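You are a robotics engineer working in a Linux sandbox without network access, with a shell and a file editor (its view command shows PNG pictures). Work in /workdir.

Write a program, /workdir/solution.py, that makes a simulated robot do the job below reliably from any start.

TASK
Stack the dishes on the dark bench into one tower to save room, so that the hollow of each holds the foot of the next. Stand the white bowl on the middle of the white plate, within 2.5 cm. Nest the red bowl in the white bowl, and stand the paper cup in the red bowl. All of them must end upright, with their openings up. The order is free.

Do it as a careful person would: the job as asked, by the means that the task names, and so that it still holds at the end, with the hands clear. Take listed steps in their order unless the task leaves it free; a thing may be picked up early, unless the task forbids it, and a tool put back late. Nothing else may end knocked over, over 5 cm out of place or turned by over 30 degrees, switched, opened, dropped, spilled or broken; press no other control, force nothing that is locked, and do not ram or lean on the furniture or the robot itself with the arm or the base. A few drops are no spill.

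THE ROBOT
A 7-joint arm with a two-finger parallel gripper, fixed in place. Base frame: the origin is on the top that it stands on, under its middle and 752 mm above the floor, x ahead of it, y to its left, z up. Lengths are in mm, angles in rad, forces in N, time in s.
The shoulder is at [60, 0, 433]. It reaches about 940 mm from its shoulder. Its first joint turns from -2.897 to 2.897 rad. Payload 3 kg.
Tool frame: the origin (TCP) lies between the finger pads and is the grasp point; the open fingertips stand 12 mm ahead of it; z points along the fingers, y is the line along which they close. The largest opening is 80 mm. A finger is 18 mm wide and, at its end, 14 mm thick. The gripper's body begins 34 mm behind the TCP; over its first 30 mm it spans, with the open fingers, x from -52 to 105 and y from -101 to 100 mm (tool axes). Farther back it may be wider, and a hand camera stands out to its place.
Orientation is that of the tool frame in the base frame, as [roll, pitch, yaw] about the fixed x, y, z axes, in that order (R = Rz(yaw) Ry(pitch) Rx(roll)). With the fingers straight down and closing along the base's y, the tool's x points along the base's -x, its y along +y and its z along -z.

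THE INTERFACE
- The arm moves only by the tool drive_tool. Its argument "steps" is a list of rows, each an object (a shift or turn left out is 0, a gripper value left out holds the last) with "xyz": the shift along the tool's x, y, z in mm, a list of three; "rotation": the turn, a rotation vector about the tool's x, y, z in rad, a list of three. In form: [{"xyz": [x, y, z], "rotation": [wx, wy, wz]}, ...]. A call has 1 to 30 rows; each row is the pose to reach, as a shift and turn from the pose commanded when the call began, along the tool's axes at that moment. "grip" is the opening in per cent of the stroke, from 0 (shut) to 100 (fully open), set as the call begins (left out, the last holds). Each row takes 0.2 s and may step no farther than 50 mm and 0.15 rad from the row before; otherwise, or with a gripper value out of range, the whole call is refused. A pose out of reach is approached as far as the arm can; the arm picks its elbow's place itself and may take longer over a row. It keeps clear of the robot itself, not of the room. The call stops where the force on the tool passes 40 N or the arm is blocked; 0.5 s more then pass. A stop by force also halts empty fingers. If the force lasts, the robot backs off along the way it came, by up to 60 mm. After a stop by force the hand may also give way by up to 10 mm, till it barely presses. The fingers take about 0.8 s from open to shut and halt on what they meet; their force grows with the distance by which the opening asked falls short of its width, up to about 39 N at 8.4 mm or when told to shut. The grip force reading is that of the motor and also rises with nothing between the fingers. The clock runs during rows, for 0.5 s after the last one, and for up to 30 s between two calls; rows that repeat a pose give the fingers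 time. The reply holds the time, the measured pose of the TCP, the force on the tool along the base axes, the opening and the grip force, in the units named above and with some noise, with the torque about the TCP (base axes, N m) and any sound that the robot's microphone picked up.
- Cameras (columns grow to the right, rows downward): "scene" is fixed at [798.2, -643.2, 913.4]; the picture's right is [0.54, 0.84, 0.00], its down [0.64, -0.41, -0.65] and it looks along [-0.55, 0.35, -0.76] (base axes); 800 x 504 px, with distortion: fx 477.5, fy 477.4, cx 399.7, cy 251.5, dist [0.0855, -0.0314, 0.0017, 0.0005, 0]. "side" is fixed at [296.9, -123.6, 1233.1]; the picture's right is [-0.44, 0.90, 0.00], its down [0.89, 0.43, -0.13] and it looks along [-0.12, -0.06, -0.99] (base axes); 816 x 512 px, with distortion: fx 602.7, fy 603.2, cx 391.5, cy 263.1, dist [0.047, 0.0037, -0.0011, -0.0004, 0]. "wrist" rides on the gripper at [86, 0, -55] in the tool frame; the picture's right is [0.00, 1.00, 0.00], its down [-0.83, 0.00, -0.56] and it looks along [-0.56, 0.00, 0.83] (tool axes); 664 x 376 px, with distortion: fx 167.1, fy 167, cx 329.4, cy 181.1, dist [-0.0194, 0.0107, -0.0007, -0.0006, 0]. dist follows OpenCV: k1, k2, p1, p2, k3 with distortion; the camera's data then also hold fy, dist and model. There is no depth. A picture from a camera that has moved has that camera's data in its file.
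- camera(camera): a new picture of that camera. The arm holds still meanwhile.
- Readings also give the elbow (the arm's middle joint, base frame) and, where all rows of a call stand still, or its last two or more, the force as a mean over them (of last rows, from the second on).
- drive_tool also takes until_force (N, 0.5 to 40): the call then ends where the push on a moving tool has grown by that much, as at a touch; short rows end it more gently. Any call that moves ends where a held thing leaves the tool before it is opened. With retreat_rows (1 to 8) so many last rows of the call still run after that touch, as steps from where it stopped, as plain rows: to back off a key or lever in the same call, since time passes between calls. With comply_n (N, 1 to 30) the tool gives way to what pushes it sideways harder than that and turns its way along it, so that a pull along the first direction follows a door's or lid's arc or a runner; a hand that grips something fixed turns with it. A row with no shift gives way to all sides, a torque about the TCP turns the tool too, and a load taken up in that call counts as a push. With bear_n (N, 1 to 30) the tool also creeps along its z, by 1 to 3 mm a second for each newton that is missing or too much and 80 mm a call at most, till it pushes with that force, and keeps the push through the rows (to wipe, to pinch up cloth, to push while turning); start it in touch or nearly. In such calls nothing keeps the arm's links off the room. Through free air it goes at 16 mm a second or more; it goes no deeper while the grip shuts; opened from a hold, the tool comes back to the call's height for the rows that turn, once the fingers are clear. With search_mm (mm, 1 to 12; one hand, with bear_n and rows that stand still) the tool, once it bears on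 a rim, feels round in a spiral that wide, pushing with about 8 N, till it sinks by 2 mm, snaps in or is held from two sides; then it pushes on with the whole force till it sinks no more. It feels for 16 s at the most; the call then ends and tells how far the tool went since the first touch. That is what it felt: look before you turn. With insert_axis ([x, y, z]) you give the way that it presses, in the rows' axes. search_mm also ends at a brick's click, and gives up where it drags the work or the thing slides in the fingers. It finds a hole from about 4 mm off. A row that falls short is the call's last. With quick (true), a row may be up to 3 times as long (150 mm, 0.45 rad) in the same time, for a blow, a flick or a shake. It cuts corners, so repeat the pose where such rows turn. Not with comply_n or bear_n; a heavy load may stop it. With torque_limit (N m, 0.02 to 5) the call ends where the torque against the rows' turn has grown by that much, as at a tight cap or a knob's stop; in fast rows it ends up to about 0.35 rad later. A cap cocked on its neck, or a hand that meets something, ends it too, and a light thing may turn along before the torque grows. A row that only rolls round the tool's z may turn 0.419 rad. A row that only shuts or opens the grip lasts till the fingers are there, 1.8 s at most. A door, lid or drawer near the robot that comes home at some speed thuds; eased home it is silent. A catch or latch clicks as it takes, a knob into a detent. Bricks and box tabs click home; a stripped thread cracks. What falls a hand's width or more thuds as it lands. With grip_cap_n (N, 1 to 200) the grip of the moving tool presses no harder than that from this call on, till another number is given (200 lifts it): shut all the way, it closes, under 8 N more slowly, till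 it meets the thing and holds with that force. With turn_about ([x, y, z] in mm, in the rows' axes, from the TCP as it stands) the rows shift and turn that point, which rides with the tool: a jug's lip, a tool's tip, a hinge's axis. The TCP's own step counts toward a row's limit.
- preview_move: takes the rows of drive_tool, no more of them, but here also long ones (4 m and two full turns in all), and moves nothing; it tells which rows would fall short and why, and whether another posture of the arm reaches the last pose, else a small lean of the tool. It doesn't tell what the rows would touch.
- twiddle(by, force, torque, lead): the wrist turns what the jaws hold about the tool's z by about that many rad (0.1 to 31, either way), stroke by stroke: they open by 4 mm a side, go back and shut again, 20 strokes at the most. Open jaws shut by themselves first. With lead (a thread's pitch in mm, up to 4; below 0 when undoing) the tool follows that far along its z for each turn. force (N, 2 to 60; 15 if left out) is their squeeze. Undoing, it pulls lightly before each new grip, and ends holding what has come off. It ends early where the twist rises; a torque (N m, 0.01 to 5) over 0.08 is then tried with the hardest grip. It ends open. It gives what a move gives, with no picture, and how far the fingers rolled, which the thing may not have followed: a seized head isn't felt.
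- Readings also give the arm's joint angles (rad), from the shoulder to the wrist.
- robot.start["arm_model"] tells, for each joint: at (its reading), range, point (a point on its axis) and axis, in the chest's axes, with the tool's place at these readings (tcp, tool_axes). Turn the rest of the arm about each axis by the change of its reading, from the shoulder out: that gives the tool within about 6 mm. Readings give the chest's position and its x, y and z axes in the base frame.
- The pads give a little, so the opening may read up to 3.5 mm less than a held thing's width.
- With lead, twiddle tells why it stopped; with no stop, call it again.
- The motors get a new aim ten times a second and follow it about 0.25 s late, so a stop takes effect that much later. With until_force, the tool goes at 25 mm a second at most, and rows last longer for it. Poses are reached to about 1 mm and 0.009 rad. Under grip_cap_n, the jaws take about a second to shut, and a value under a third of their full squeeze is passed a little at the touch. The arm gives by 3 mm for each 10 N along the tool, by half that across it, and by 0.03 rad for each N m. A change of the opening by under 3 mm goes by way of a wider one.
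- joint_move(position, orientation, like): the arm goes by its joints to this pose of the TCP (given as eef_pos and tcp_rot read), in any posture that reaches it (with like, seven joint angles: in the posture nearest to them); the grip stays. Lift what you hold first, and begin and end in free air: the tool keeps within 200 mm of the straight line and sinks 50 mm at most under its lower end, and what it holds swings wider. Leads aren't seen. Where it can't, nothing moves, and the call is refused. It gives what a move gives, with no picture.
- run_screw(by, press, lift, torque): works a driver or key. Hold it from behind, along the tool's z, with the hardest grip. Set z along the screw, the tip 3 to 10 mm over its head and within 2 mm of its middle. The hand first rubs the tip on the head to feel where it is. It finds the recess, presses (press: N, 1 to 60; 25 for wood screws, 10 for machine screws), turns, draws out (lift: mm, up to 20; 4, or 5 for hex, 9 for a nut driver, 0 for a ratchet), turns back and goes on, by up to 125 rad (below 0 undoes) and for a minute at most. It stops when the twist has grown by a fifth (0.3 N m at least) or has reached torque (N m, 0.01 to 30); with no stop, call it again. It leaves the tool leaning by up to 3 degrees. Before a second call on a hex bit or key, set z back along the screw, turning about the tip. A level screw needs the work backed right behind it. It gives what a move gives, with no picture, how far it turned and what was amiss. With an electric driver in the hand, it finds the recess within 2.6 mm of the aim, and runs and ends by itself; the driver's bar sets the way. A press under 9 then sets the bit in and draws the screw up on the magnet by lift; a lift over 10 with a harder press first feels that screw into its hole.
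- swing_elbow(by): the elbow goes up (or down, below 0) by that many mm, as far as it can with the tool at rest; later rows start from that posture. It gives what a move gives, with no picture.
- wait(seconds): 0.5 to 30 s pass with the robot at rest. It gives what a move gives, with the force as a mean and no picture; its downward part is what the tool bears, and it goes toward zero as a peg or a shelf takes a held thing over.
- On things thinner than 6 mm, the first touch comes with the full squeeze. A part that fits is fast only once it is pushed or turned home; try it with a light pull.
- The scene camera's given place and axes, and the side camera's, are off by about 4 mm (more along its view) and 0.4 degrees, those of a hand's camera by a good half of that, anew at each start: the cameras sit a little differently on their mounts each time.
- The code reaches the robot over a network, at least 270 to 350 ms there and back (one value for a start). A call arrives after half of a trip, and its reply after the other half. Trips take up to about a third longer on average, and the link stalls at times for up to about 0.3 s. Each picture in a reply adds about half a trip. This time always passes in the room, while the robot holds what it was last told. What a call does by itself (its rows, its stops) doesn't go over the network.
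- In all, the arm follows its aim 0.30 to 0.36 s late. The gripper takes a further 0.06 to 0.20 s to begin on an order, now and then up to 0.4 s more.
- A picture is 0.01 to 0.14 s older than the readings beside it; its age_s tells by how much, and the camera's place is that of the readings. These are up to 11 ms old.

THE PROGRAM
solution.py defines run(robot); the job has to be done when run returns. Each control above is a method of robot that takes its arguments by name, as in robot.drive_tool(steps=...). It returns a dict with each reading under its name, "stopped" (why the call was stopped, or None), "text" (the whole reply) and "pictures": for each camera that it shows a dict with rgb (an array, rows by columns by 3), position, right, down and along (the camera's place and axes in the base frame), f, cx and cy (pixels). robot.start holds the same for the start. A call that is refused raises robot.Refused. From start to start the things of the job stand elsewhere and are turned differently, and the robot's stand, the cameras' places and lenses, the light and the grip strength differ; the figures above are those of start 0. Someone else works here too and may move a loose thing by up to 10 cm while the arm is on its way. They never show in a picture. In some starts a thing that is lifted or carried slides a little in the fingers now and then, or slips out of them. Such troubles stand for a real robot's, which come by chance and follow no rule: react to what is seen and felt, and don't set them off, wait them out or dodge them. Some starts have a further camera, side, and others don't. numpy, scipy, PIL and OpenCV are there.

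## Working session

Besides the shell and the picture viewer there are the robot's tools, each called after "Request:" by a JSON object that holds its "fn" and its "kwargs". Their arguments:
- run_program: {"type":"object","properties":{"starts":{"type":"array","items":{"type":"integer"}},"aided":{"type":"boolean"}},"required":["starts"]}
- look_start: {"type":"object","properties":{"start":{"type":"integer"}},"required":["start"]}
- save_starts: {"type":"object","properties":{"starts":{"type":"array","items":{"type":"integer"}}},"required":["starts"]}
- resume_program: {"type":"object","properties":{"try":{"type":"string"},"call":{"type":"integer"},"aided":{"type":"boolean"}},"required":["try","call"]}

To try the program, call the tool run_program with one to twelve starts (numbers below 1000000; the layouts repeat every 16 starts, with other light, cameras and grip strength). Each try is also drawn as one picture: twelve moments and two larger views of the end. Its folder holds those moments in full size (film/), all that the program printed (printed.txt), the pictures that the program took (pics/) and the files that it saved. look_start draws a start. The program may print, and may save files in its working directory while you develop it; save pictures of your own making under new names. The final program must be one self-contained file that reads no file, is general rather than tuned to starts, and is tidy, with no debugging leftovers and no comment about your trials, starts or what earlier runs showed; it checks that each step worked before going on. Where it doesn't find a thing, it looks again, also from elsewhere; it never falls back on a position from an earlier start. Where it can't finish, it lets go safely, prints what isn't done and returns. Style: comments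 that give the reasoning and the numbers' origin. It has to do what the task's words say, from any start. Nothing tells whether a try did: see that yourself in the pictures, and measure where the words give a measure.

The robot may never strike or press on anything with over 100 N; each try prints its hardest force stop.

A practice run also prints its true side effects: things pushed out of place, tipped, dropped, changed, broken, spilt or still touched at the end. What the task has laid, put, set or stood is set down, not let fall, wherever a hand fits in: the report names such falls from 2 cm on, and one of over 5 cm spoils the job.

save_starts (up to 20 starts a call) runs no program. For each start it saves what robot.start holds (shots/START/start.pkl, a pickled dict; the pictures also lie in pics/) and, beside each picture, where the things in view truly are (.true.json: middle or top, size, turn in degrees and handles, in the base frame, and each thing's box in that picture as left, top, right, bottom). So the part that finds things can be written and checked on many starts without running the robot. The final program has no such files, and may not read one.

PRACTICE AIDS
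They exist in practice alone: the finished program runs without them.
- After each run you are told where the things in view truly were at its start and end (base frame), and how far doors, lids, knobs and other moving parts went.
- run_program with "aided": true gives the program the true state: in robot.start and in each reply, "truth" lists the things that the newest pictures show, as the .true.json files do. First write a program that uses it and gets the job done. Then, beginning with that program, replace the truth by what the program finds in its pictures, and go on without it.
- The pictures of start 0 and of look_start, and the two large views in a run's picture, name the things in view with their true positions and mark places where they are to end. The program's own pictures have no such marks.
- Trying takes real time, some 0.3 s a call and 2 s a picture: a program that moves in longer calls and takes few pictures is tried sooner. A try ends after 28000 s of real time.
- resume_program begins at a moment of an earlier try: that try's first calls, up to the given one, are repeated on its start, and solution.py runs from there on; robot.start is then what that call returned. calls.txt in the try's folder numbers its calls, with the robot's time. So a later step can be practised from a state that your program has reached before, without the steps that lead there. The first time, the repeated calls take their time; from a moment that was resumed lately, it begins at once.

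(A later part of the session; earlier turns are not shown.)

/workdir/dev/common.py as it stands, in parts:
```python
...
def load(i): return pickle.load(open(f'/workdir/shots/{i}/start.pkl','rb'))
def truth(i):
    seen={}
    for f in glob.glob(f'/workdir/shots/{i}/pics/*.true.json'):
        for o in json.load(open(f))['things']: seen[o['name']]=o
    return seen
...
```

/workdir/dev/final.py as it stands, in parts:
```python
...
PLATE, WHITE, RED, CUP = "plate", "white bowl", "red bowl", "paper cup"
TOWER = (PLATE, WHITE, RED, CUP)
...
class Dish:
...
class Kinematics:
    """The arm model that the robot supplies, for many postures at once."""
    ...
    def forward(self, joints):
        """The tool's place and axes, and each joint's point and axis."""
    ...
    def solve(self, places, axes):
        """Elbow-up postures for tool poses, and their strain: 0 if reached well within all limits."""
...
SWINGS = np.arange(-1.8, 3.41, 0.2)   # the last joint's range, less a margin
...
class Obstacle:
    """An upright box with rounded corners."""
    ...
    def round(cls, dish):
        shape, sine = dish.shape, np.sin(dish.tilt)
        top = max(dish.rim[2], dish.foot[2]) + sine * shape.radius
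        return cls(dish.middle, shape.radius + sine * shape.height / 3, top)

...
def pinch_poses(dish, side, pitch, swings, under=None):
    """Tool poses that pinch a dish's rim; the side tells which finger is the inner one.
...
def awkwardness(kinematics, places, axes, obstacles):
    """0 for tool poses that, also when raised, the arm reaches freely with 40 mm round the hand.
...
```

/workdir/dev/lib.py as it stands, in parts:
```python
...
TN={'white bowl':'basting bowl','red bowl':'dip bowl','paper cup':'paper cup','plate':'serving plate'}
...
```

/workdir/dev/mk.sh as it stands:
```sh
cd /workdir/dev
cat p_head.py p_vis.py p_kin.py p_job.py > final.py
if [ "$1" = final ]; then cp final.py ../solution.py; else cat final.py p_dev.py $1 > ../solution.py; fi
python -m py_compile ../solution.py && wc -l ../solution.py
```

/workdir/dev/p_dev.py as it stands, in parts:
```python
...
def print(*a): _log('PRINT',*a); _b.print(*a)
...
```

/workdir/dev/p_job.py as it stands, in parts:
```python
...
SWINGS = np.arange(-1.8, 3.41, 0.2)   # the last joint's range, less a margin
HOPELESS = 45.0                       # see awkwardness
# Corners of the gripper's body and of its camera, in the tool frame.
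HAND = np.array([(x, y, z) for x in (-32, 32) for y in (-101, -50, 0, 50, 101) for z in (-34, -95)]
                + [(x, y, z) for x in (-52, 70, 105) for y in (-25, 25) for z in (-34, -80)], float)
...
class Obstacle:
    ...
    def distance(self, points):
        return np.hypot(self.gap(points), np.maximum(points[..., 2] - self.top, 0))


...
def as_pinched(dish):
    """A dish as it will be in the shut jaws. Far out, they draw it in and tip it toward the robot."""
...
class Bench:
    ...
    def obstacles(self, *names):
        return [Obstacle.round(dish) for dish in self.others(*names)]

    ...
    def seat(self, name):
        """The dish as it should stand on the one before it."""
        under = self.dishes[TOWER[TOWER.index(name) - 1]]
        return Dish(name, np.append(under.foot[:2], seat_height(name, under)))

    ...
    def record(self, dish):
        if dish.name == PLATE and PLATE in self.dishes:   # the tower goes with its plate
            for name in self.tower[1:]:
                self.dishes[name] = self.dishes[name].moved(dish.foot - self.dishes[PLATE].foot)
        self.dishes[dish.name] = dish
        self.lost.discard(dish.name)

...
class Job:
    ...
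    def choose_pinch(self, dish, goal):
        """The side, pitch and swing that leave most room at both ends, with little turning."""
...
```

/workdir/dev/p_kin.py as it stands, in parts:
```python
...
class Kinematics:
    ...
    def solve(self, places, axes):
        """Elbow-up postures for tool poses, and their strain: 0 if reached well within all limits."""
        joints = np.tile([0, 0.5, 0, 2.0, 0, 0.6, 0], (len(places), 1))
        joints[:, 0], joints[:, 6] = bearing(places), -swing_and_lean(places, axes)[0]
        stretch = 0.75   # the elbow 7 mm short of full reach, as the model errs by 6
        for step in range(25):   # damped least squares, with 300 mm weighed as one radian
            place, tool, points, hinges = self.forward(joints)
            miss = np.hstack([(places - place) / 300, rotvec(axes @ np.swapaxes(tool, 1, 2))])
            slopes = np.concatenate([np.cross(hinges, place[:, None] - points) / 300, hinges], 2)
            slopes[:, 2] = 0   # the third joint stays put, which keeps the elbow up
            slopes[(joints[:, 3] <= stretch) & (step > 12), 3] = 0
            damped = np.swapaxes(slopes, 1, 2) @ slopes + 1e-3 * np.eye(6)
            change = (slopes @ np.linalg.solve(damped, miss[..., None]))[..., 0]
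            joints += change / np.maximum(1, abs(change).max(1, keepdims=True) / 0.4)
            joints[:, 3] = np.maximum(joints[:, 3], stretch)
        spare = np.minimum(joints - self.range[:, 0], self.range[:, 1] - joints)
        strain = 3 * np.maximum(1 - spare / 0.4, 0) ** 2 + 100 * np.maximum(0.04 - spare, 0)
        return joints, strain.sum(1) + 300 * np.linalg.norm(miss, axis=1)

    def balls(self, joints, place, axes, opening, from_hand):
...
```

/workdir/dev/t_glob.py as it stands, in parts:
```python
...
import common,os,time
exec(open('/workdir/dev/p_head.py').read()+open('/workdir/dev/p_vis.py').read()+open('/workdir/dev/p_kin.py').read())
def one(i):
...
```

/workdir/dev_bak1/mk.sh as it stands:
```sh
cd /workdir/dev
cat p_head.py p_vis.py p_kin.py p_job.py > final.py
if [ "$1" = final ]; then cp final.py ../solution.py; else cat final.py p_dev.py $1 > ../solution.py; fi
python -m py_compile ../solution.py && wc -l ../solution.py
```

```bash
cd /workdir && grep -v "best" runs/036_start373/log.txt | sed -n '42,125p' | sed 's/ T \[[^]]*\]//' | cut -c1-190; echo ------; grep -v best runs/036_start376/log.txt | grep -B9 -A16 "PRINT Setback" | sed 's/ T \[[^]]*\]//'| cut -c1-220
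```

```text
25 PIC wrist
   SEE red bowl foot [432.6, -313.2, -0.0] tilt 0.2 m 0.92 err [-1.5, -6.3, -0.0] tt 0
   SEE red bowl foot [432.6, -313.2, 0.0] tilt 0.2 m 0.92 err [-1.5, -6.3, -0.0] tt 0
26 advance.approach 70.2 [487.0, -377.6, 97.9] F [0.8, 0.0, -0.9] w 48.4 0.1 [-0.74, 0.76, 0.01, 1.84, 0.05, 0.85, -1.47]  
27 PIC wrist
   SEE red bowl foot [432.6, -312.4, -0.5] tilt 0.5 m 0.88 err [-1.4, -5.7, -0.5] tt 0
   SEE red bowl foot [432.6, -312.4, 0.0] tilt 0.5 m 0.88 err [-1.4, -5.7, -0.0] tt 0
28 advance.pinch 73.8 [478.3, -366.2, 49.2] F [0.8, 0.6, 0.9] w 48.4 0.0 [-0.74, 0.84, 0.01, 1.85, 0.05, 0.75, -1.48]  
29 advance.pinch.grip 75.6 [478.2, -366.7, 50.1] F [-0.06, 0.84, 1.09] w 9.9 43.7 [-0.74, 0.84, 0.01, 1.85, 0.05, 0.75, -1.47]  
   HOLD red bowl foot [432.6, -313.0, -0.0] tilt 0.0 m 0.88 err [-1.4, -6.0, -0.0] tt 0 
30 advance.carry 78.5 [441.8, -190.2, 93.4] F [-0.9, -0.1, -3.8] w 12.7 43.7 [-0.58, 0.51, 0.09, 2.38, -0.03, 0.54, -1.43]  
31 PIC wrist
   HOLD red bowl foot [408.0, -176.9, 24.0] tilt 27.4 m 0.87 err [-0.5, -6.4, 2.2] tt 27 shift [  8.  -38.4   8. ]
32 advance.carry 94.4 [385.3, 85.7, 147.7] F [0.0, -0.2, -2.9] w 12.7 43.9 [-0.23, 0.46, 0.41, 2.37, -0.08, 1.12, -1.4]  
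33 PIC wrist
   HOLD red bowl foot [325.9, 72.7, 99.8] tilt 3.3 m 0.83 err [4.1, -5.9, 0.7] tt 2 shift [ 0.7 -4.  -0.4]
   SEE plate foot [321.2, 73.5, 0.0] tilt 0.0 m 0.71 err [3.2, -4.5, 0.0] tt 0
   SEE white bowl foot [322.1, 74.0, 5.0] tilt 0.0 m 0.69 err [4.1, -5.0, 0.0] tt 0
34 advance.lower.lower 96.8 [383.0, 88.0, 144.6] F [0.1, 0.1, -4.3] w 12.7 43.7 [-0.21, 0.5, 0.4, 2.33, -0.09, 1.18, -1.37]  
35 advance.lower.lower 100.1 [383.9, 88.4, 96.6] F [0.1, -0.1, -1.1] w 12.6 43.9 [-0.19, 0.63, 0.36, 2.28, -0.13, 1.1, -1.36] stopped in row 11: the force on the tool changed by as much as w
   TOUCH dz 22.2 False
36 advance.carry 102.0 [383.6, 89.4, 144.9] F [0.0, -0.8, -2.7] w 12.6 44.5 [-0.22, 0.5, 0.4, 2.32, -0.08, 1.18, -1.38]  
37 PIC wrist
   HOLD red bowl foot [322.2, 75.9, 99.9] tilt 0.1 m 0.85 err [4.2, -5.2, -0.1] tt 1 shift [ 0.  -0.8  0. ]
38 advance.carry 104.5 [383.7, 86.5, 147.3] F [-0.1, -0.3, -3.6] w 12.6 43.9 [-0.22, 0.49, 0.4, 2.32, -0.09, 1.19, -1.39]  
39 PIC wrist
   HOLD red bowl foot [322.3, 73.1, 103.2] tilt 0.4 m 0.85 err [4.5, -5.0, 0.2] tt 1 shift [-0.7  0.3 -0.5]
   SEE plate foot [321.1, 74.0, 0.0] tilt 0.0 m 0.72 err [3.1, -4.0, 0.0] tt 0
   SEE white bowl foot [321.6, 74.0, 5.0] tilt 0.0 m 0.67 err [3.6, -5.0, 0.0] tt 0
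40 advance.lower.lower 106.8 [382.9, 87.6, 147.5] F [-0.3, -0.3, -3.7] w 12.6 43.5 [-0.22, 0.49, 0.4, 2.33, -0.09, 1.19, -1.38]  
41 advance.lower.lower 110.3 [382.2, 88.1, 95.9] F [0.4, 0.7, -1.1] w 12.6 43.4 [-0.19, 0.63, 0.36, 2.28, -0.14, 1.09, -1.36] stopped in row 12: the force on the tool changed by as much as w
   TOUCH dz 21.5 False
42 advance.carry 112.3 [382.3, 88.8, 145.8] F [0.9, -0.1, -3.9] w 12.6 44.2 [-0.22, 0.49, 0.4, 2.33, -0.09, 1.18, -1.38]  
43 PIC wrist
   HOLD red bowl foot [321.1, 74.9, 101.2] tilt 0.2 m 0.86 err [5.2, -5.2, 0.2] tt 1 shift [ 0.6 -0.   0.1]
44 advance.carry 114.8 [383.4, 86.3, 146.2] F [0.0, 1.2, -2.4] w 12.6 43.2 [-0.22, 0.49, 0.4, 2.33, -0.09, 1.18, -1.39]  
45 PIC wrist
   HOLD red bowl foot [322.1, 72.9, 102.0] tilt 0.2 m 0.85 err [5.2, -5.2, 0.0] tt 1 shift [-0.5  0.3 -0.2]
   SEE plate foot [321.2, 73.7, 0.0] tilt 0.0 m 0.71 err [3.2, -4.3, 0.0] tt 0
   SEE white bowl foot [322.0, 73.8, 5.0] tilt 0.0 m 0.68 err [4.0, -5.2, 0.0] tt 0
46 advance.lower.lower 117.1 [383.7, 87.4, 145.8] F [-0.4, -0.2, -3.7] w 12.6 44.0 [-0.22, 0.5, 0.4, 2.33, -0.09, 1.18, -1.38]  
47 advance.lower.lower 120.5 [383.0, 87.4, 96.4] F [-1.1, -0.1, -1.8] w 12.6 44.1 [-0.19, 0.63, 0.36, 2.28, -0.14, 1.1, -1.36] stopped in row 11: the force on the tool changed by as much as 
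   TOUCH dz 22.2 False
48 advance.carry 122.4 [383.3, 87.2, 146.7] F [0.4, 0.3, -3.2] w 12.6 43.8 [-0.22, 0.49, 0.4, 2.33, -0.08, 1.19, -1.38]  
49 PIC wrist
   HOLD red bowl foot [321.4, 74.3, 102.5] tilt 0.4 m 0.85 err [4.6, -4.9, 0.5] tt 1 shift [-0.1  0.1  0.4]
50 advance.carry 124.9 [383.4, 86.7, 144.6] F [-0.5, -0.1, -2.7] w 12.6 44.0 [-0.22, 0.5, 0.4, 2.33, -0.09, 1.18, -1.38]  
51 PIC wrist
   HOLD red bowl foot [321.7, 74.1, 100.5] tilt 0.5 m 0.85 err [4.8, -5.1, 0.5] tt 1 shift [-0.3 -0.1 -0.2]
   SEE plate foot [321.0, 73.6, 0.0] tilt 0.0 m 0.72 err [3.0, -4.4, 0.0] tt 0
   SEE white bowl foot [322.1, 74.1, 5.0] tilt 0.0 m 0.66 err [4.1, -4.9, 0.0] tt 0
52 advance.lower.lower 127.1 [384.0, 86.8, 144.9] F [-0.8, 0.2, -2.9] w 12.6 43.9 [-0.22, 0.5, 0.4, 2.32, -0.09, 1.18, -1.38]  
53 advance.lower.lower 130.4 [383.6, 86.5, 96.4] F [0.5, 0.2, -2.4] w 12.6 44.1 [-0.19, 0.63, 0.36, 2.28, -0.13, 1.1, -1.36] stopped in row 11: the force on the tool changed by as much as wa
   TOUCH dz 22.3 False
PRINT Setback: the red bowl doesn't go down into its place.
54 let_go.carry 132.7 [382.7, 87.8, 168.7] F [-0.1, -0.2, -2.9] w 11.3 44.2 [-0.23, 0.44, 0.42, 2.34, -0.06, 1.23, -1.39]  
55 PIC wrist
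   HOLD red bowl foot [321.7, 74.6, 126.8] tilt 1.3 m 0.78 err [5.5, -5.3, -0.2] tt 2 shift [ 0.6  1.2 -2. ]
56 let_go.carry 153.9 [483.3, -355.9, 96.3] F [-0.2, -0.3, -3.2] w 11.3 43.7 [-0.75, 1.05, 0.01, 1.31, 0.1, 1.6, -1.48]  
57 PIC wrist
   HOLD red bowl foot [438.8, -313.7, 54.9] tilt 1.1 m 0.86 err [0.2, -7.3, -0.1] tt 2 shift [-0.6 -0.3 -1.1]
58 let_go.lower.lower 156.0 [476.5, -355.3, 96.5] F [-0.2, 0.4, -3.2] w 11.3 44.1 [-0.75, 1.04, 0.01, 1.35, 0.09, 1.58, -1.49]  
59 let_go.lower.lower 158.6 [475.1, -354.8, 60.9] F [-0.9, -0.6, -3.9] w 11.3 44.5 [-0.76, 1.12, 0.01, 1.3, 0.09, 1.55, -1.5]  
60 let_go.lower.lower 161.8 [476.2, -356.0, 43.0] F [-0.5, -0.7, -3.0] w 11.2 43.8 [-0.76, 1.17, 0.01, 1.25, 0.09, 1.54, -1.5] stopped in row 12: the force on the tool changed by as much as 
   TOUCH dz 1.6 True
61 let_go.release.grip 163.9 [475.6, -355.4, 42.9] F [-0.19, 0.32, -0.35] w 24.2 0.0 [-0.76, 1.16, 0.01, 1.26, 0.09, 1.54, -1.5]  
62 let_go.release.withdraw 165.6 [496.2, -381.5, 74.5] F [-0.2, 0.2, -0.2] w 24.2 0.0 [-0.76, 1.21, 0.01, 1.07, 0.09, 1.68, -1.49]  
63 let_go.release.withdraw 167.2 [495.7, -381.4, 125.2] F [-0.7, 0.3, 0.9] w 48.2 0.0 [-0.76, 1.09, 0.01, 1.15, 0.09, 1.72, -1.48]  
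64 advance.approach.travel 175.0 [517.2, -369.1, 260.3] F [-0.4, 0.0, -0.7] w 48.2 0.0 [-0.26, 0.41, -0.42, 2.01, 0.13, 0.84, 0.86]  
65 advance.approach.travel 177.8 [520.9, -365.2, 156.2] F [-0.4, 0.0, -0.4] w 48.2 0.1 [-0.28, 0.73, -0.42, 1.79, 0.29, 1.0, 1.26]  
66 advance.approach.travel.repose 179.7 [520.4, -366.5, 156.6] F [-0.8, -0.4, 0.2] w 48.2 0.0 [-0.68, 0.67, 0.02, 1.79, -0.06, 0.98, 1.49]  
67 PIC wrist
   SEE red bowl foot [437.4, -307.8, 1.5] tilt 1.3 m 0.89 err [2.1, 1.5, 1.5] tt 0
   SEE red bowl foot [437.4, -307.8, 0.0] tilt 1.3 m 0.89 err [2.1, 1.5, -0.0] tt 0
68 advance.approach 182.0 [509.6, -351.0, 97.8] F [-0.2, -0.2, -0.6] w 48.2 0.1 [-0.67, 0.75, 0.02, 1.84, -0.06, 0.84, 1.48]  
69 PIC wrist
   SEE red bowl foot [437.9, -307.9, -0.1] tilt 0.8 m 0.81 err [2.7, 1.7, -0.1] tt 0
   SEE red bowl foot [437.9, -307.9, 0.0] tilt 0.8 m 0.81 err [2.7, 1.7, -0.0] tt 0
70 advance.pinch 185.6 [498.8, -343.3, 49.8] F [-0.5, 0.2, -1.4] w 48.2 0.0 [-0.66, 0.84, 0.0, 1.85, -0.07, 0.75, 1.48]  
71 advance.pinch.grip 187.4 [498.5, -343.3, 50.3] F [-0.82, 0.27, 1.27] w 9.9 44.0 [-0.66, 0.84, 0.0, 1.85, -0.06, 0.75, 1.48]  
   HOLD red bowl foot [437.5, -308.7, -0.0] tilt 0.0 m 0.81 err [2.5, 1.3, -0.0] tt 0 
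72 advance.carry 190.3 [456.7, -167.8, 96.0] F [0.4, 0.2, -3.3] w 9.9 43.8 [-0.48, 0.51, 0.07, 2.36, -0.16, 0.57, 1.56]  
73 PIC wrist
   HOLD red bowl foot [390.2, -149.7, 45.2] tilt 0.4 m 0.80 err [1.0, 2.4, 0.2] tt 0 shift [0.7 1.4 0.2]
------
21 advance.approach.travel 51.2 [829.7, 154.6, 155.3] F [0.1, 0.8, -0.5] w 47.9 0.0 [0.24, 0.99, -0.06, 1.37, 0.08, 0.48, 1.56]  
22 PIC wrist
   SEE red bowl foot [928.3, 164.7, -0.9] tilt 0.9 m 0.82 err [1.5, -1.8, -0.9] tt 0
   SEE red bowl foot [928.3, 164.7, 0.0] tilt 0.9 m 0.82 err [1.5, -1.8, -0.0] tt 0
23 advance.approach 53.2 [845.1, 151.1, 97.2] F [0.1, 0.4, 0.2] w 47.9 0.1 [0.24, 1.17, -0.07, 1.18, 0.08, 0.49, 1.57]  
24 PIC wrist
   SEE red bowl foot [927.4, 165.4, 1.2] tilt 0.9 m 0.75 err [1.0, -0.6, 1.2] tt 0
   SEE red bowl foot [927.4, 165.4, 0.0] tilt 0.9 m 0.75 err [1.0, -0.6, -0.0] tt 0
25 advance.pinch 59.3 [854.4, 153.1, 67.6] F [0.1, 0.4, -0.2] w 47.9 0.0 [0.23, 1.29, -0.06, 1.03, 0.09, 0.52, 1.57] stopped in row 5: the force on the tool changed by as much as was aske 
PRINT Setback: a finger met something at the red bowl.
26 let_go.withdraw 60.9 [841.3, 150.5, 111.6] F [0.5, -0.2, 0.0] w 47.9 0.0 [0.24, 1.12, -0.07, 1.23, 0.09, 0.49, 1.56]  
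27 let_go.withdraw 62.3 [842.0, 151.0, 162.6] F [-0.3, -0.1, 0.6] w 47.9 0.1 [0.25, 1.01, -0.08, 1.3, 0.1, 0.54, 1.56]  
28 advance.approach.travel 70.2 [830.1, 144.3, 209.1] F [-0.1, 0.5, 0.0] w 47.9 0.0 [-0.01, 0.95, 0.29, 1.28, -0.46, 0.79, -0.88]  
29 advance.approach.travel 72.8 [829.5, 144.5, 154.7] F [-0.1, 0.5, -0.5] w 47.9 0.1 [-0.13, 1.04, 0.4, 1.35, -0.58, 0.55, -1.3]  
30 advance.approach.travel.repose 74.8 [829.1, 143.3, 155.3] F [-0.6, -0.2, -0.4] w 47.9 0.1 [0.17, 0.98, 0.02, 1.38, -0.0, 0.48, -1.61]  
31 PIC wrist
   SEE red bowl foot [918.3, 73.8, 1.6] tilt 1.4 m 0.97 err [0.9, -3.7, 1.6] tt 0
   SEE red bowl foot [918.3, 73.8, 0.0] tilt 1.4 m 0.97 err [0.9, -3.7, -0.0] tt 0
32 advance.approach.travel 83.3 [828.2, 38.1, 209.9] F [0.0, -0.9, -0.3] w 47.9 0.1 [0.29, 0.91, -0.35, 1.36, 0.6, 0.79, 0.54]  
33 advance.approach.travel 85.3 [828.0, 28.4, 155.5] F [0.5, 0.0, 0.7] w 47.9 0.1 [0.29, 0.98, -0.33, 1.4, 0.7, 0.59, 0.7]  
34 PIC wrist
   SEE red bowl foot [918.6, 75.7, -2.4] tilt 1.1 m 0.82 err [0.7, -2.0, -2.4] tt 0
   SEE red bowl foot [918.6, 75.7, 0.0] tilt 1.1 m 0.82 err [0.7, -2.0, -0.0] tt 0
35 advance.approach 87.4 [842.3, 37.8, 97.5] F [0.6, -0.1, 1.3] w 47.9 0.1 [0.26, 1.16, -0.3, 1.23, 0.7, 0.58, 0.74]  
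36 PIC wrist
   SEE red bowl foot [918.9, 75.4, 0.0] tilt 1.2 m 0.78 err [1.1, -2.3, 0.0] tt 0
```

```bash
cd /workdir && cat dev/t13.py | head -40; grep -v best runs/036_start368/log.txt | sed -n '1,12p' | cut -c1-200; cat > dev/t15.py <<'EOF'
import sys,pickle,numpy as np
sys.path.insert(0,'dev')
import final as F
from final import *
np.set_printoptions(precision=2,suppress=True,linewidth=200)
st=pickle.load(open('shots/0/start.pkl','rb'))
K=Kinematics(st)
dish=Dish(RED,np.array([296.,-630,0])); 
obs=[Obstacle.round(Dish(CUP,np.array([97.,-630,0]))),Obstacle.round(Dish(PLATE,np.array([101.,-313,0]))),Obstacle.round(Dish(WHITE,np.array([101.,-313,5])))]
goal=Dish(RED,np.array([101.,-313,30]))
print(SWINGS)
for side in (1,-1):
  for pitch in (0,0.3,-0.3):
    p,a=pinch_poses(dish,side,pitch,SWINGS)
    c=awkwardness(K,p,a,obs); on=awkwardness(K,*pinch_poses(goal,side,pitch,SWINGS),obs)
    j,s=K.solve(p,a)
    print(side,pitch); print(' cost',c.round(1)); print(' onw',(on+0.3*abs(SWINGS[:,None]-SWINGS)).min(1).round(1)); print(' elbow',j[:,3])
for jj,pp in (([-1.26, 1.37, -0.21, 0.52, 0.34, 1.53, -1.18],[270.6, -716.5, 153.3]),([-1.31, 1.41, -0.03, 0.51, 0.16, 1.49, -1.13],[272.4, -714.0, 126.5])):
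    r=K.forward(np.array([jj])); print(r[0],pp,r[1][0][:,2])
EOF
python dev/t15.py
```

```text
from lib import *
import time
np.set_printoptions(precision=2,suppress=True,linewidth=200)
class Rb:
    Refused=RuntimeError
def job(i):
    r=Rb(); r.start=common.load(i); j=Job(r); T=common.truth(i)
    for k in TOWER: j.bench.record(Dish(k,np.array(T[TN[k]]['centre'])*[1,1,0]))
    return j
def rate(j,k):
    b=j.bench; d=b.dishes[k]; g=b.seat(k)
    try: c=j.choose_pinch(d,g)
    except Setback: b.lost.clear(); return None
    p,R=pinch_poses(as_pinched(d),*c); q,s=KIN.solve(np.array([p,p-110*R[:,2]]),np.array([R,R]))
    hand=p+HAND@R.T; room=np.min([hand[...,2],*(o.distance(hand) for o in (*FIXTURES,*b.obstacles(k)))])
    return c,p,R,q,s,room
if __name__=='__main__':
  for i,k in((11,WHITE),(8,CUP)):
    j=job(i); u=unit((j.bench.dishes[k].foot-COLUMN)*[1,1,0])
    for r in (range(870,990,12) if k==WHITE else range(820,930,14)):
        d=Dish(k,COLUMN+r*u); j.bench.record(d); x=rate(j,k)
        if not x: print(k,r,'none'); continue
        c,p,R,q,s,room=x
        print(k,r,'draw %.0f'%overreach(d),np.array(c),'off near point %.0f deg'%np.degrees(np.arccos(unit((p-d.foot)*[1,1,0])@-u)),'wall off %.0f z %.0f'%(apart(p,d.foot)-d.shape.radius_at(p[2]),p[2]),'j4 %.2f'%q[0,3],'strain',s,'room %.0f'%room)
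0 init.__init__.__init__ 0.0 [82.9, -381.4, 325.3] F [-0.6, -0.3, -0.6] T [0.03, 0.02, 0.03] w 79.9 0.1 [-1.49, -0.34, -0.02, 2.74, -0.01, 0.74, -1.5]  
1 PIC scene
2 PIC side
3 PIC wrist
   SEE plate foot [98.7, -295.5, 0.0] tilt 0.0 m 0.95 err [-2.3, 17.5, 0.0] tt 0
   SEE white bowl foot [281.8, 105.5, 0.0] tilt 0.0 m 0.97 err [4.8, 0.5, 0.0] tt 0
   SEE red bowl foot [293.2, -616.9, 0.0] tilt 0.0 m 0.95 err [-2.8, 13.1, 0.0] tt 0
   SEE paper cup foot [91.0, -615.1, 0.0] tilt 0.0 m 0.90 err [-6.0, 14.9, 0.0] tt 0
4 advance.approach.travel 17.3 [371.7, 153.5, 154.5] F [0.0, 0.0, -0.1] T [0.01, 0.01, -0.01] w 47.9 0.1 [-0.38, 0.29, 0.76, 2.66, -0.39, 0.61, -1.3]  
5 advance.approach.travel.repose 19.9 [372.5, 152.3, 155.0] F [0.5, 0.9, 0.4] T [0.03, 0.0, 0.02] w 47.9 0.0 [0.45, 0.2, 0.0, 2.67, -0.01, 0.57, -1.58]  
6 PIC wrist
   SEE white bowl foot [281.1, 104.2, 2.7] tilt 0.6 m 0.91 err [4.5, -0.8, 2.7] tt 0
[-1.8 -1.6 -1.4 -1.2 -1.  -0.8 -0.6 -0.4 -0.2 -0.   0.2  0.4  0.6  0.8  1.   1.2  1.4  1.6  1.8  2.   2.2  2.4  2.6  2.8  3.   3.2  3.4]
1 0
 cost [99.2  0.7 18.6  0.   0.2 15.4 60.  60.  60.  60.   7.3 22.5  4.3  0.1  6.3 14.6 23.7 26.2 21.6 12.4  3.4  0.   0.   0.   0.   0.   0. ]
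 onw [0.8 0.7 0.7 0.6 0.5 0.5 0.4 0.4 0.3 0.2 0.2 0.1 0.1 0.  0.  0.  0.  0.  0.  0.  0.  0.  0.1 0.1 0.2 0.3 0.3]
 elbow [1.95 2.05 2.07 1.93 1.9  1.86 1.8  1.72 1.61 1.5  1.36 1.22 1.05 0.85 0.75 0.75 0.75 0.75 0.75 0.75 0.75 0.92 1.1  1.26 1.4  1.53 1.65]
1 0.3
 cost [ 0.   0.   0.   0.3  3.  60.  60.  60.  60.  33.1  4.4 12.9 25.1 39.7 47.6 47.8 40.4 25.6 10.5  0.1  0.   0.   0.   0.   0.   0.   0. ]
 onw [1.1 1.1 1.  0.9 0.9 0.8 0.8 0.7 0.6 0.6 0.5 0.5 0.5 0.5 0.5 0.5 0.5 0.5 0.5 0.5 0.5 0.6 0.7 0.7 0.8 0.8 0.9]
 elbow [1.89 1.9  1.9  1.86 1.79 1.7  1.59 1.45 1.29 1.11 0.89 0.75 0.75 0.75 0.75 0.75 0.75 0.75 0.75 0.82 1.05 1.22 1.37 1.5  1.6  1.68 1.74]
1 -0.3
 cost [188.2 158.8 124.7  84.5   0.    2.6  60.   60.   60.   60.   24.9  60.   60.    3.3   1.    1.2  13.9  30.6  43.3  48.5  46.1  35.9  18.2   4.    0.    0.    0. ]
 onw [1.4 1.4 1.3 1.2 1.2 1.1 1.1 1.  0.9 0.9 0.8 0.8 0.7 0.6 0.6 0.6 0.6 0.6 0.6 0.6 0.6 0.6 0.6 0.6 0.6 0.7 0.7]
 elbow [1.89 1.9  1.89 1.86 2.01 2.02 1.78 1.77 1.73 1.66 1.57 1.46 1.33 1.17 0.99 0.75 0.75 0.75 0.75 0.75 0.75 0.75 0.75 0.75 0.96 1.17 1.34]
-1 0
 cost [22.  26.4 23.9 14.7  6.5  0.   0.   0.   0.   0.   0.   0.   0.   0.   0.   0.  17.7  0.8  3.6 24.2 15.3 60.  60.2 60.9 62.8 52.7 44. ]
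 onw [0.  0.  0.  0.  0.  0.  0.1 0.1 0.2 0.2 0.3 0.4 0.4 0.5 0.5 0.6 0.7 0.7 0.8 0.8 0.9 1.  1.  1.1 1.1 1.2 1.3]
 elbow [0.75 0.75 0.75 0.75 0.75 0.85 1.05 1.22 1.36 1.5  1.61 1.72 1.8  1.86 1.9  1.93 2.01 2.05 1.95 1.92 1.89 1.84 1.78 1.69 1.58 1.46 1.32]
-1 0.3
 cost [ 10.5  25.8  40.5  48.   47.8  39.8  24.3   8.    0.    0.    0.    0.    0.    0.    0.    0.    0.    0.    0.6   4.6   4.9   9.8 101.  110.5 131.9 158.  127.5]
 onw [0.5 0.5 0.5 0.5 0.5 0.5 0.5 0.5 0.5 0.6 0.6 0.7 0.8 0.8 0.9 0.9 1.  1.1 1.1 1.2 1.2 1.3 1.4 1.4 1.5 1.5 1.6]
 elbow [0.75 0.75 0.75 0.75 0.75 0.75 0.75 0.75 0.88 1.11 1.29 1.45 1.59 1.7  1.79 1.86 1.9  1.9  1.89 1.85 2.03 1.99 1.78 1.76 1.71 1.64 1.54]
-1 -0.3
 cost [44.6 30.9 14.   1.3  0.   0.   0.   0.   0.   0.   0.   0.   0.   0.   0.   0.   0.6  3.2 60.  60.   5.1 60.  60.  60.1 60.7  6.3 10.8]
 onw [5.3 5.2 5.2 5.1 5.  5.1 5.2 5.2 5.3 5.3 5.4 5.5 5.5 5.6 5.6 5.7 5.8 5.8 5.9 5.9 6.  6.1 6.1 6.2 6.2 6.3 6.4]
 elbow [0.75 0.75 0.75 0.75 0.99 1.17 1.33 1.46 1.57 1.66 1.73 1.77 1.78 2.02 2.01 1.86 1.89 1.91 1.89 1.84 1.77 1.67 1.55 1.41 1.24 1.05 0.8 ]
[[ 269.57 -719.48  156.11]] [270.6, -716.5, 153.3] [ 0.07  0.28 -0.96]
[[ 270.53 -715.16  127.17]] [272.4, -714.0, 126.5] [ 0.06  0.29 -0.96]
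```

```bash
cd /workdir && python - <<'EOF'
def sub(path, old, new):
    s=open(path).read()
    assert s.count(old)==1,(path,old,s.count(old))
    open(path,'w').write(s.replace(old,new))
K='dev/p_kin.py'; J='dev/p_job.py'
sub(K,"""        return joints, strain.sum(1) + 300 * np.linalg.norm(miss, axis=1)
""","""        # A dish may turn out farther off than it looked; at 1.15 the elbow has 40 mm of reach to spare.
        strain[:, 3] += 4 * np.maximum(1.15 - joints[:, 3], 0)
        return joints, strain.sum(1) + 300 * np.linalg.norm(miss, axis=1)
""")
sub(J,"HOPELESS = 45.0 ","HOPELESS = 48.0 ")
EOF
cp dev/final.py dev/final_old.py; sh dev/mk.sh; cat > dev/t16.py <<'EOF'
import sys,pickle,numpy as np
sys.path.insert(0,'dev')
import common, final as N, final_old as O
from lib import TN
np.set_printoptions(precision=2,suppress=True,linewidth=200)
class Rb: Refused=RuntimeError
for i in range(16):
    T=common.truth(i); line='%2d'%i
    for k in N.TOWER[1:]:
        res=[]
        for F in (O,N):
            r=Rb(); r.start=common.load(i); j=F.Job(r)
            for n in F.TOWER: j.bench.record(F.Dish(n,np.array(T[TN[n]]['centre'])*[1,1,0]))
            for n in F.TOWER[1:F.TOWER.index(k)]: j.bench.record(j.bench.seat(n)); j.bench.tower.append(n)
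            d=j.bench.dishes[k]; c=j.choose_pinch(d,j.bench.seat(k))
            p,R=F.pinch_poses(F.as_pinched(d),*c); q,s=j.arm.kinematics.solve(p[None],R[None])
            hand=p+F.HAND@R.T; room=np.min([hand[...,2],*(o.distance(hand) for o in (*F.FIXTURES,*j.bench.obstacles(k)))])
            res.append('(%d %.1f %.1f j%.2f r%.0f)'%(*c,q[0,3],room))
        line+=' | '+(res[0] if res[0]==res[1] else res[0]+'->'+res[1])
    print(line)
EOF
python dev/t16.py; cd dev && python t13.py
```

```text
1188 ../solution.py
 0 | (1 0.0 1.6 j2.68 r53) | (1 0.0 0.8 j0.85 r36)->(-1 0.0 -0.4 j1.22 r53) | (1 0.0 1.4 j1.52 r113)
 1 | (-1 0.0 -0.2 j2.43 r53) | (-1 0.0 -0.2 j1.94 r51) | (-1 0.0 -1.6 j2.71 r42)
 2 | (1 0.0 1.2 j2.54 r53) | (-1 0.0 1.4 j0.86 r43)->(-1 0.0 1.6 j0.89 r40) | (-1 0.0 -0.0 j1.16 r113)
 3 | (1 0.0 1.4 j2.12 r53) | (1 0.0 1.2 j1.48 r53) | (1 0.0 1.4 j2.59 r113)
 4 | (-1 0.0 -0.6 j1.93 r53) | (-1 0.0 -0.6 j1.69 r53) | (-1 0.0 -1.4 j2.52 r113)
 5 | (1 0.0 1.4 j2.31 r53) | (1 0.0 1.4 j1.86 r53) | (1 0.3 1.0 j2.59 r102)
 6 | (-1 0.0 -0.6 j1.04 r53)->(-1 0.0 -0.4 j1.21 r53) | (-1 0.0 -1.2 j2.55 r53) | (-1 0.0 -1.0 j2.52 r113)
 7 | (1 0.0 1.4 j2.58 r53) | (-1 0.0 2.0 j0.86 r41) | (-1 0.0 1.4 j2.13 r113)
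 8 | (1 0.0 1.8 j2.53 r39) | (-1 0.0 1.2 j0.81 r34)->(-1 0.0 1.6 j0.93 r32) | (-1 0.0 0.4 j0.98 r98)->(-1 0.0 0.8 j1.18 r84)
 9 | (1 0.0 1.0 j2.33 r53) | (1 0.0 1.0 j1.75 r53) | (1 0.0 1.6 j2.38 r113)
10 | (1 0.0 1.4 j2.23 r53) | (1 0.0 1.6 j2.00 r53) | (-1 0.3 -1.0 j2.71 r101)
11 | (-1 0.0 0.8 j0.95 r53)->(-1 0.0 1.2 j1.20 r53) | (1 0.0 0.8 j2.51 r53) | (1 0.0 0.2 j2.20 r85)
12 | (-1 0.0 -1.4 j1.42 r53) | (-1 0.0 -1.4 j2.27 r53) | (-1 0.3 -1.0 j2.83 r49)
13 | (1 0.0 1.2 j1.89 r53) | (1 0.0 1.2 j2.48 r53) | (1 0.0 1.6 j2.66 r113)
14 | (1 0.0 0.6 j2.46 r53) | (1 0.0 -1.2 j0.96 r53)->(1 0.0 -1.4 j1.03 r53) | (-1 0.0 -0.2 j1.40 r81)
15 | (-1 0.0 -1.0 j2.14 r53) | (-1 0.0 -1.0 j2.31 r53) | (-1 0.0 -1.6 j2.48 r113)
white bowl 870 draw 0 [-1.   0.   1.4] off near point 10 deg wall off -1 z 50 j4 1.04 strain [0.44 0.  ] room 53
white bowl 882 draw 0 [-1.   0.   1.6] off near point 2 deg wall off -1 z 50 j4 0.93 strain [0.89 0.  ] room 53
white bowl 894 draw 3 [-1.   0.   1.6] off near point 2 deg wall off 3 z 50 j4 0.88 strain [1.16 0.  ] room 49
white bowl 906 draw 9 [-1.   0.   1.6] off near point 1 deg wall off 9 z 51 j4 0.89 strain [1.15 0.  ] room 43
white bowl 918 draw 15 [-1.   0.   1.6] off near point 1 deg wall off 15 z 51 j4 0.89 strain [1.21 0.  ] room 37
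white bowl 930 draw 21 [-1.   0.   1.6] off near point 1 deg wall off 20 z 51 j4 0.88 strain [1.35 0.  ] room 31
white bowl 942 draw 26 [-1.   0.   1.6] off near point 1 deg wall off 25 z 51 j4 0.82 strain [1.89 0.  ] room 26
white bowl 954 draw 26 [-1.   0.   1.6] off near point 1 deg wall off 25 z 51 j4 0.75 strain [10.  0.] room 26
white bowl 966 draw 26 [-1.   0.   1.6] off near point 1 deg wall off 25 z 51 j4 0.75 strain [21.03  0.  ] room 26
white bowl 978 draw 26 [-1.   0.   1.6] off near point 1 deg wall off 25 z 51 j4 0.75 strain [32.08  0.  ] room 26
paper cup 820 draw 0 [-1.   0.3  2.2] off near point 36 deg wall off -1 z 92 j4 1.23 strain [0. 0.] room 102
paper cup 834 draw 0 [-1.   0.3  2.2] off near point 36 deg wall off -1 z 92 j4 1.12 strain [0.12 0.  ] room 102
paper cup 848 draw 0 [-1.   0.3  2.2] off near point 36 deg wall off -1 z 92 j4 0.99 strain [0.64 0.  ] room 102
paper cup 862 draw 2 [-1.   0.3  2.2] off near point 34 deg wall off 1 z 92 j4 0.90 strain [1. 0.] room 99
paper cup 876 draw 9 [-1.   0.3  2.2] off near point 30 deg wall off 7 z 93 j4 0.92 strain [0.92 0.  ] room 93
paper cup 890 draw 16 [-1.   0.3  2.2] off near point 26 deg wall off 13 z 94 j4 0.93 strain [0.9 0. ] room 86
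paper cup 904 draw 23 [-1.   0.3  2.2] off near point 23 deg wall off 19 z 95 j4 0.92 strain [0.94 0.  ] room 79
paper cup 918 draw 26 [-1.   0.3  2.2] off near point 22 deg wall off 22 z 95 j4 0.79 strain [1.71 0.  ] room 77
```

```bash
cd /workdir && sh dev/mk.sh final && grep -n -i -E "trial|\bstart [0-9]|earlier|\brun[s]? \b|debug|open\(|pickle|truth|TODO|practice" solution.py; grep -n "print(" solution.py; python - <<'EOF'
import ast,re
src=open('/workdir/solution.py').read(); t=ast.parse(src)
names=[n.name for n in ast.walk(t) if isinstance(n,(ast.FunctionDef,ast.ClassDef))]+[x.id for n in t.body if isinstance(n,ast.Assign) for tt in n.targets for x in ast.walk(tt) if isinstance(x,ast.Name)]
print('used once:',[n for n in set(names) if len(re.findall(r'\b'+n+r'\b',src))<2])
print('blank runs:',[src[:m.start()].count('\n') for m in re.finditer(r'\n\n\n\n',src)])
EOF
```

```text
1141 ../solution.py
1123:                    print("Nowhere to be seen:", ", ".join(sorted(self.bench.lost)))
1131:                print(f"Setback: {setback}.")
1139:        print("Done: plate, white bowl, red bowl and paper cup stand in one tower.")
1141:        print("Not done: not stacked or not confirmed:", ", ".join(TOWER[min(len(job.bench.tower), 3):]))
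used once: ['run']
blank runs: []
```

Request:
{"fn": "run_program", "kwargs": {"starts": [400,401,402,403,404,405,406,407,408,409,410,411]}}

```text
start 400: the program ran to its end; ended at 135 s after 56 calls; force stops 0; side effects: none; picture: runs/037_start400/film.png
truly, at the start (base frame, mm): basting bowl middle [277.0, 105.0, 34.0], turned 10.0 degrees; serving plate middle [101.0, -313.0, 13.0], turned -40.0 degrees; dip bowl middle [296.0, -630.0, 34.0], turned -141.0 degrees; paper cup middle [97.0, -630.0, 56.0], turned -72.0 degrees
truly, at the end (base frame, mm): basting bowl middle [103.0, -312.0, 39.0], turned -92.0 degrees; serving plate middle [101.0, -313.0, 13.0], turned -40.0 degrees; dip bowl middle [101.0, -313.0, 64.0], turned -171.0 degrees; paper cup middle [97.0, -314.0, 94.0], turned -63.0 degrees
truly, parts that move: yellow lighter trigger slides from 0 (shut) to 9 (open) mm: -0 at the start, -0 to -0 on the way, -0 at the end
Done: plate, white bowl, red bowl and paper cup stand in one tower.

start 401: the program ran to its end; ended at 138 s after 60 calls; force stops 0; side effects: none; picture: runs/037_start401/film.png
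truly, at the start (base frame, mm): basting bowl middle [180.0, 360.0, 34.0], turned -53.0 degrees; serving plate middle [440.0, 34.0, 13.0], turned 139.0 degrees; dip bowl middle [569.0, -201.0, 34.0], turned -63.0 degrees; paper cup middle [335.0, -145.0, 56.0], turned -140.0 degrees; gas lighter middle [233.0, -583.0, 12.0], turned -112.0 degrees
truly, at the end (base frame, mm): basting bowl middle [440.0, 34.0, 39.0], turned -113.0 degrees; serving plate middle [440.0, 34.0, 13.0], turned 139.0 degrees; dip bowl middle [438.0, 33.0, 64.0], turned -31.0 degrees; paper cup middle [440.0, 31.0, 94.0], turned -105.0 degrees
truly, parts that move: yellow lighter trigger slides from 0 (shut) to 9 (open) mm: -0 at the start, -0 to -0 on the way, -0 at the end
Done: plate, white bowl, red bowl and paper cup stand in one tower.

start 402: the program ran to its end; ended at 234 s after 100 calls; force stops 1, the hardest at 40 N; side effects: none; picture: runs/037_start402/film.png
truly, at the start (base frame, mm): basting bowl middle [306.0, 157.0, 34.0], turned 9.0 degrees; serving plate middle [399.0, 448.0, 13.0], turned 122.0 degrees; dip bowl middle [649.0, 662.0, 34.0], turned -60.0 degrees; paper cup middle [705.0, 378.0, 56.0], turned 162.0 degrees
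truly, at the end (base frame, mm): basting bowl middle [397.0, 436.0, 39.0], turned 26.0 degrees; serving plate middle [399.0, 448.0, 13.0], turned 122.0 degrees; dip bowl middle [399.0, 437.0, 64.0], turned -59.0 degrees; paper cup middle [401.0, 436.0, 94.0], turned -172.0 degrees
truly, parts that move: yellow lighter trigger slides from 0 (shut) to 9 (open) mm: -0 at the start, -0 to -0 on the way, -0 at the end
Setback: the red bowl doesn't go down into its place.
Done: plate, white bowl, red bowl and paper cup stand in one tower.

start 403: the program ran to its end; ended at 141 s after 59 calls; force stops 0; side effects: none; picture: runs/037_start403/film.png
truly, at the start (base frame, mm): basting bowl middle [371.0, 280.0, 34.0], turned 30.0 degrees; serving plate middle [325.0, -198.0, 13.0], turned -169.0 degrees; dip bowl middle [391.0, -463.0, 34.0], turned -27.0 degrees; paper cup middle [37.0, -354.0, 56.0], turned -129.0 degrees
truly, at the end (base frame, mm): basting bowl middle [326.0, -198.0, 39.0], turned -43.0 degrees; serving plate middle [325.0, -198.0, 13.0], turned -169.0 degrees; dip bowl middle [325.0, -197.0, 64.0], turned -10.0 degrees; paper cup middle [324.0, -198.0, 94.0], turned -72.0 degrees
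Done: plate, white bowl, red bowl and paper cup stand in one tower.

start 404: the program ran to its end; ended at 132 s after 56 calls; force stops 0; side effects: none; picture: runs/037_start404/film.png
truly, at the start (base frame, mm): basting bowl middle [59.0, 511.0, 34.0], turned -94.0 degrees; serving plate middle [336.0, 195.0, 13.0], turned -1.0 degrees; dip bowl middle [625.0, -49.0, 34.0], turned -161.0 degrees; paper cup middle [390.0, -177.0, 56.0], turned 31.0 degrees
truly, at the end (base frame, mm): basting bowl middle [339.0, 196.0, 39.0], turned -143.0 degrees; serving plate middle [336.0, 195.0, 13.0], turned -1.0 degrees; dip bowl middle [341.0, 194.0, 64.0], turned -118.0 degrees; paper cup middle [343.0, 193.0, 94.0], turned 101.0 degrees
truly, parts that move: yellow lighter trigger slides from 0 (shut) to 9 (open) mm: -0 at the start, -0 to -0 on the way, -0 at the end
Done: plate, white bowl, red bowl and paper cup stand in one tower.

start 405: the program ran to its end; ended at 141 s after 57 calls; force stops 0; side effects: none; picture: runs/037_start405/film.png
truly, at the start (base frame, mm): basting bowl middle [57.0, 363.0, 34.0], turned 118.0 degrees; serving plate middle [318.0, 78.0, 13.0], turned -24.0 degrees; dip bowl middle [434.0, -307.0, 34.0], turned -42.0 degrees; paper cup middle [168.0, -306.0, 56.0], turned -20.0 degrees
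truly, at the end (base frame, mm): basting bowl middle [319.0, 80.0, 39.0], turned 40.0 degrees; serving plate middle [318.0, 78.0, 13.0], turned -24.0 degrees; dip bowl middle [316.0, 79.0, 64.0], turned 16.0 degrees; paper cup middle [317.0, 76.0, 94.0], turned 69.0 degrees
truly, parts that move: yellow lighter trigger slides from 0 (shut) to 9 (open) mm: -0 at the start, -0 to -0 on the way, -0 at the end
Done: plate, white bowl, red bowl and paper cup stand in one tower.

start 406: the program ran to its end; ended at 124 s after 56 calls; force stops 0; side effects: none; picture: runs/037_start406/film.png
truly, at the start (base frame, mm): basting bowl middle [641.0, 341.0, 34.0], turned -25.0 degrees; serving plate middle [511.0, 106.0, 13.0], turned 63.0 degrees; dip bowl middle [208.0, -249.0, 34.0], turned -149.0 degrees; paper cup middle [293.0, 304.0, 56.0], turned -8.0 degrees
truly, at the end (base frame, mm): basting bowl middle [512.0, 105.0, 39.0], turned -39.0 degrees; serving plate middle [511.0, 106.0, 13.0], turned 63.0 degrees; dip bowl middle [509.0, 105.0, 64.0], turned -76.0 degrees; paper cup middle [511.0, 107.0, 94.0], turned -40.0 degrees
Done: plate, white bowl, red bowl and paper cup stand in one tower.

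start 407: the program ran to its end; ended at 132 s after 60 calls; force stops 0; side effects: none; picture: runs/037_start407/film.png
truly, at the start (base frame, mm): basting bowl middle [189.0, -242.0, 34.0], turned -165.0 degrees; serving plate middle [530.0, -343.0, 13.0], turned -46.0 degrees; dip bowl middle [724.0, -571.0, 34.0], turned 1.0 degrees; paper cup middle [236.0, -592.0, 56.0], turned -79.0 degrees
truly, at the end (base frame, mm): basting bowl middle [527.0, -337.0, 39.0], turned -135.0 degrees; serving plate middle [530.0, -343.0, 13.0], turned -46.0 degrees; dip bowl middle [531.0, -336.0, 64.0], turned 4.0 degrees; paper cup middle [531.0, -339.0, 94.0], turned -46.0 degrees
truly, parts that move: yellow lighter trigger slides from 0 (shut) to 9 (open) mm: -0 at the start, -0 to -0 on the way, -0 at the end
Done: plate, white bowl, red bowl and paper cup stand in one tower.

start 408: the program ran to its end; ended at 134 s after 54 calls; force stops 0; side effects: none; picture: runs/037_start408/film.png
truly, at the start (base frame, mm): basting bowl middle [333.0, 105.0, 34.0], turned 130.0 degrees; serving plate middle [624.0, 100.0, 13.0], turned -1.0 degrees; dip bowl middle [927.0, 166.0, 34.0], turned -110.0 degrees; paper cup middle [846.0, -110.0, 56.0], turned -43.0 degrees
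truly, at the end (base frame, mm): basting bowl middle [624.0, 99.0, 39.0], turned 115.0 degrees; serving plate middle [624.0, 100.0, 13.0], turned -1.0 degrees; dip bowl middle [625.0, 99.0, 64.0], turned -95.0 degrees; paper cup middle [624.0, 100.0, 94.0], turned -20.0 degrees
truly, parts that move: yellow lighter trigger slides from 0 (shut) to 9 (open) mm: -0 at the start, -0 to -0 on the way, -0 at the end
Done: plate, white bowl, red bowl and paper cup stand in one tower.

start 409: the program ran to its end; ended at 178 s after 78 calls; force stops 0; side effects: none; picture: runs/037_start409/film.png
truly, at the start (base frame, mm): basting bowl middle [383.0, 176.0, 34.0], turned -140.0 degrees; serving plate middle [351.0, -87.0, 13.0], turned -87.0 degrees; dip bowl middle [332.0, -449.0, 34.0], turned -92.0 degrees; paper cup middle [83.0, -417.0, 56.0], turned 156.0 degrees
truly, at the end (base frame, mm): basting bowl middle [348.0, -89.0, 39.0], turned -178.0 degrees; serving plate middle [351.0, -87.0, 13.0], turned -87.0 degrees; dip bowl middle [346.0, -90.0, 64.0], turned -48.0 degrees; paper cup middle [346.0, -92.0, 94.0], turned -137.0 degrees
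Setback: the red bowl slipped out of the fingers.
Done: plate, white bowl, red bowl and paper cup stand in one tower.

start 410: the program ran to its end; ended at 151 s after 62 calls; force stops 0; side effects: none; picture: runs/037_start410/film.png
truly, at the start (base frame, mm): basting bowl middle [283.0, 317.0, 34.0], turned -141.0 degrees; serving plate middle [266.0, -31.0, 13.0], turned -101.0 degrees; dip bowl middle [391.0, -302.0, 34.0], turned 73.0 degrees; paper cup middle [121.0, -272.0, 56.0], turned 26.0 degrees
truly, at the end (base frame, mm): basting bowl middle [268.0, -29.0, 39.0], turned 154.0 degrees; serving plate middle [266.0, -31.0, 13.0], turned -101.0 degrees; dip bowl middle [265.0, -29.0, 64.0], turned 115.0 degrees; paper cup middle [265.0, -25.0, 94.0], turned 93.0 degrees
Done: plate, white bowl, red bowl and paper cup stand in one tower.

start 411: the program ran to its end; ended at 128 s after 56 calls; force stops 0; side effects: none; picture: runs/037_start411/film.png
truly, at the start (base frame, mm): basting bowl middle [876.0, 212.0, 34.0], turned 54.0 degrees; serving plate middle [432.0, 222.0, 13.0], turned 87.0 degrees; dip bowl middle [372.0, -40.0, 34.0], turned 15.0 degrees; paper cup middle [293.0, 462.0, 56.0], turned 176.0 degrees
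truly, at the end (base frame, mm): basting bowl middle [433.0, 223.0, 39.0], turned 22.0 degrees; serving plate middle [432.0, 222.0, 13.0], turned 87.0 degrees; dip bowl middle [433.0, 223.0, 64.0], turned 55.0 degrees; paper cup middle [434.0, 221.0, 94.0], turned 140.0 degrees
truly, parts that move: yellow lighter trigger slides from 0 (shut) to 9 (open) mm: -0 at the start, -0 to -0 on the way, -0 at the end
Done: plate, white bowl, red bowl and paper cup stand in one tower.
```

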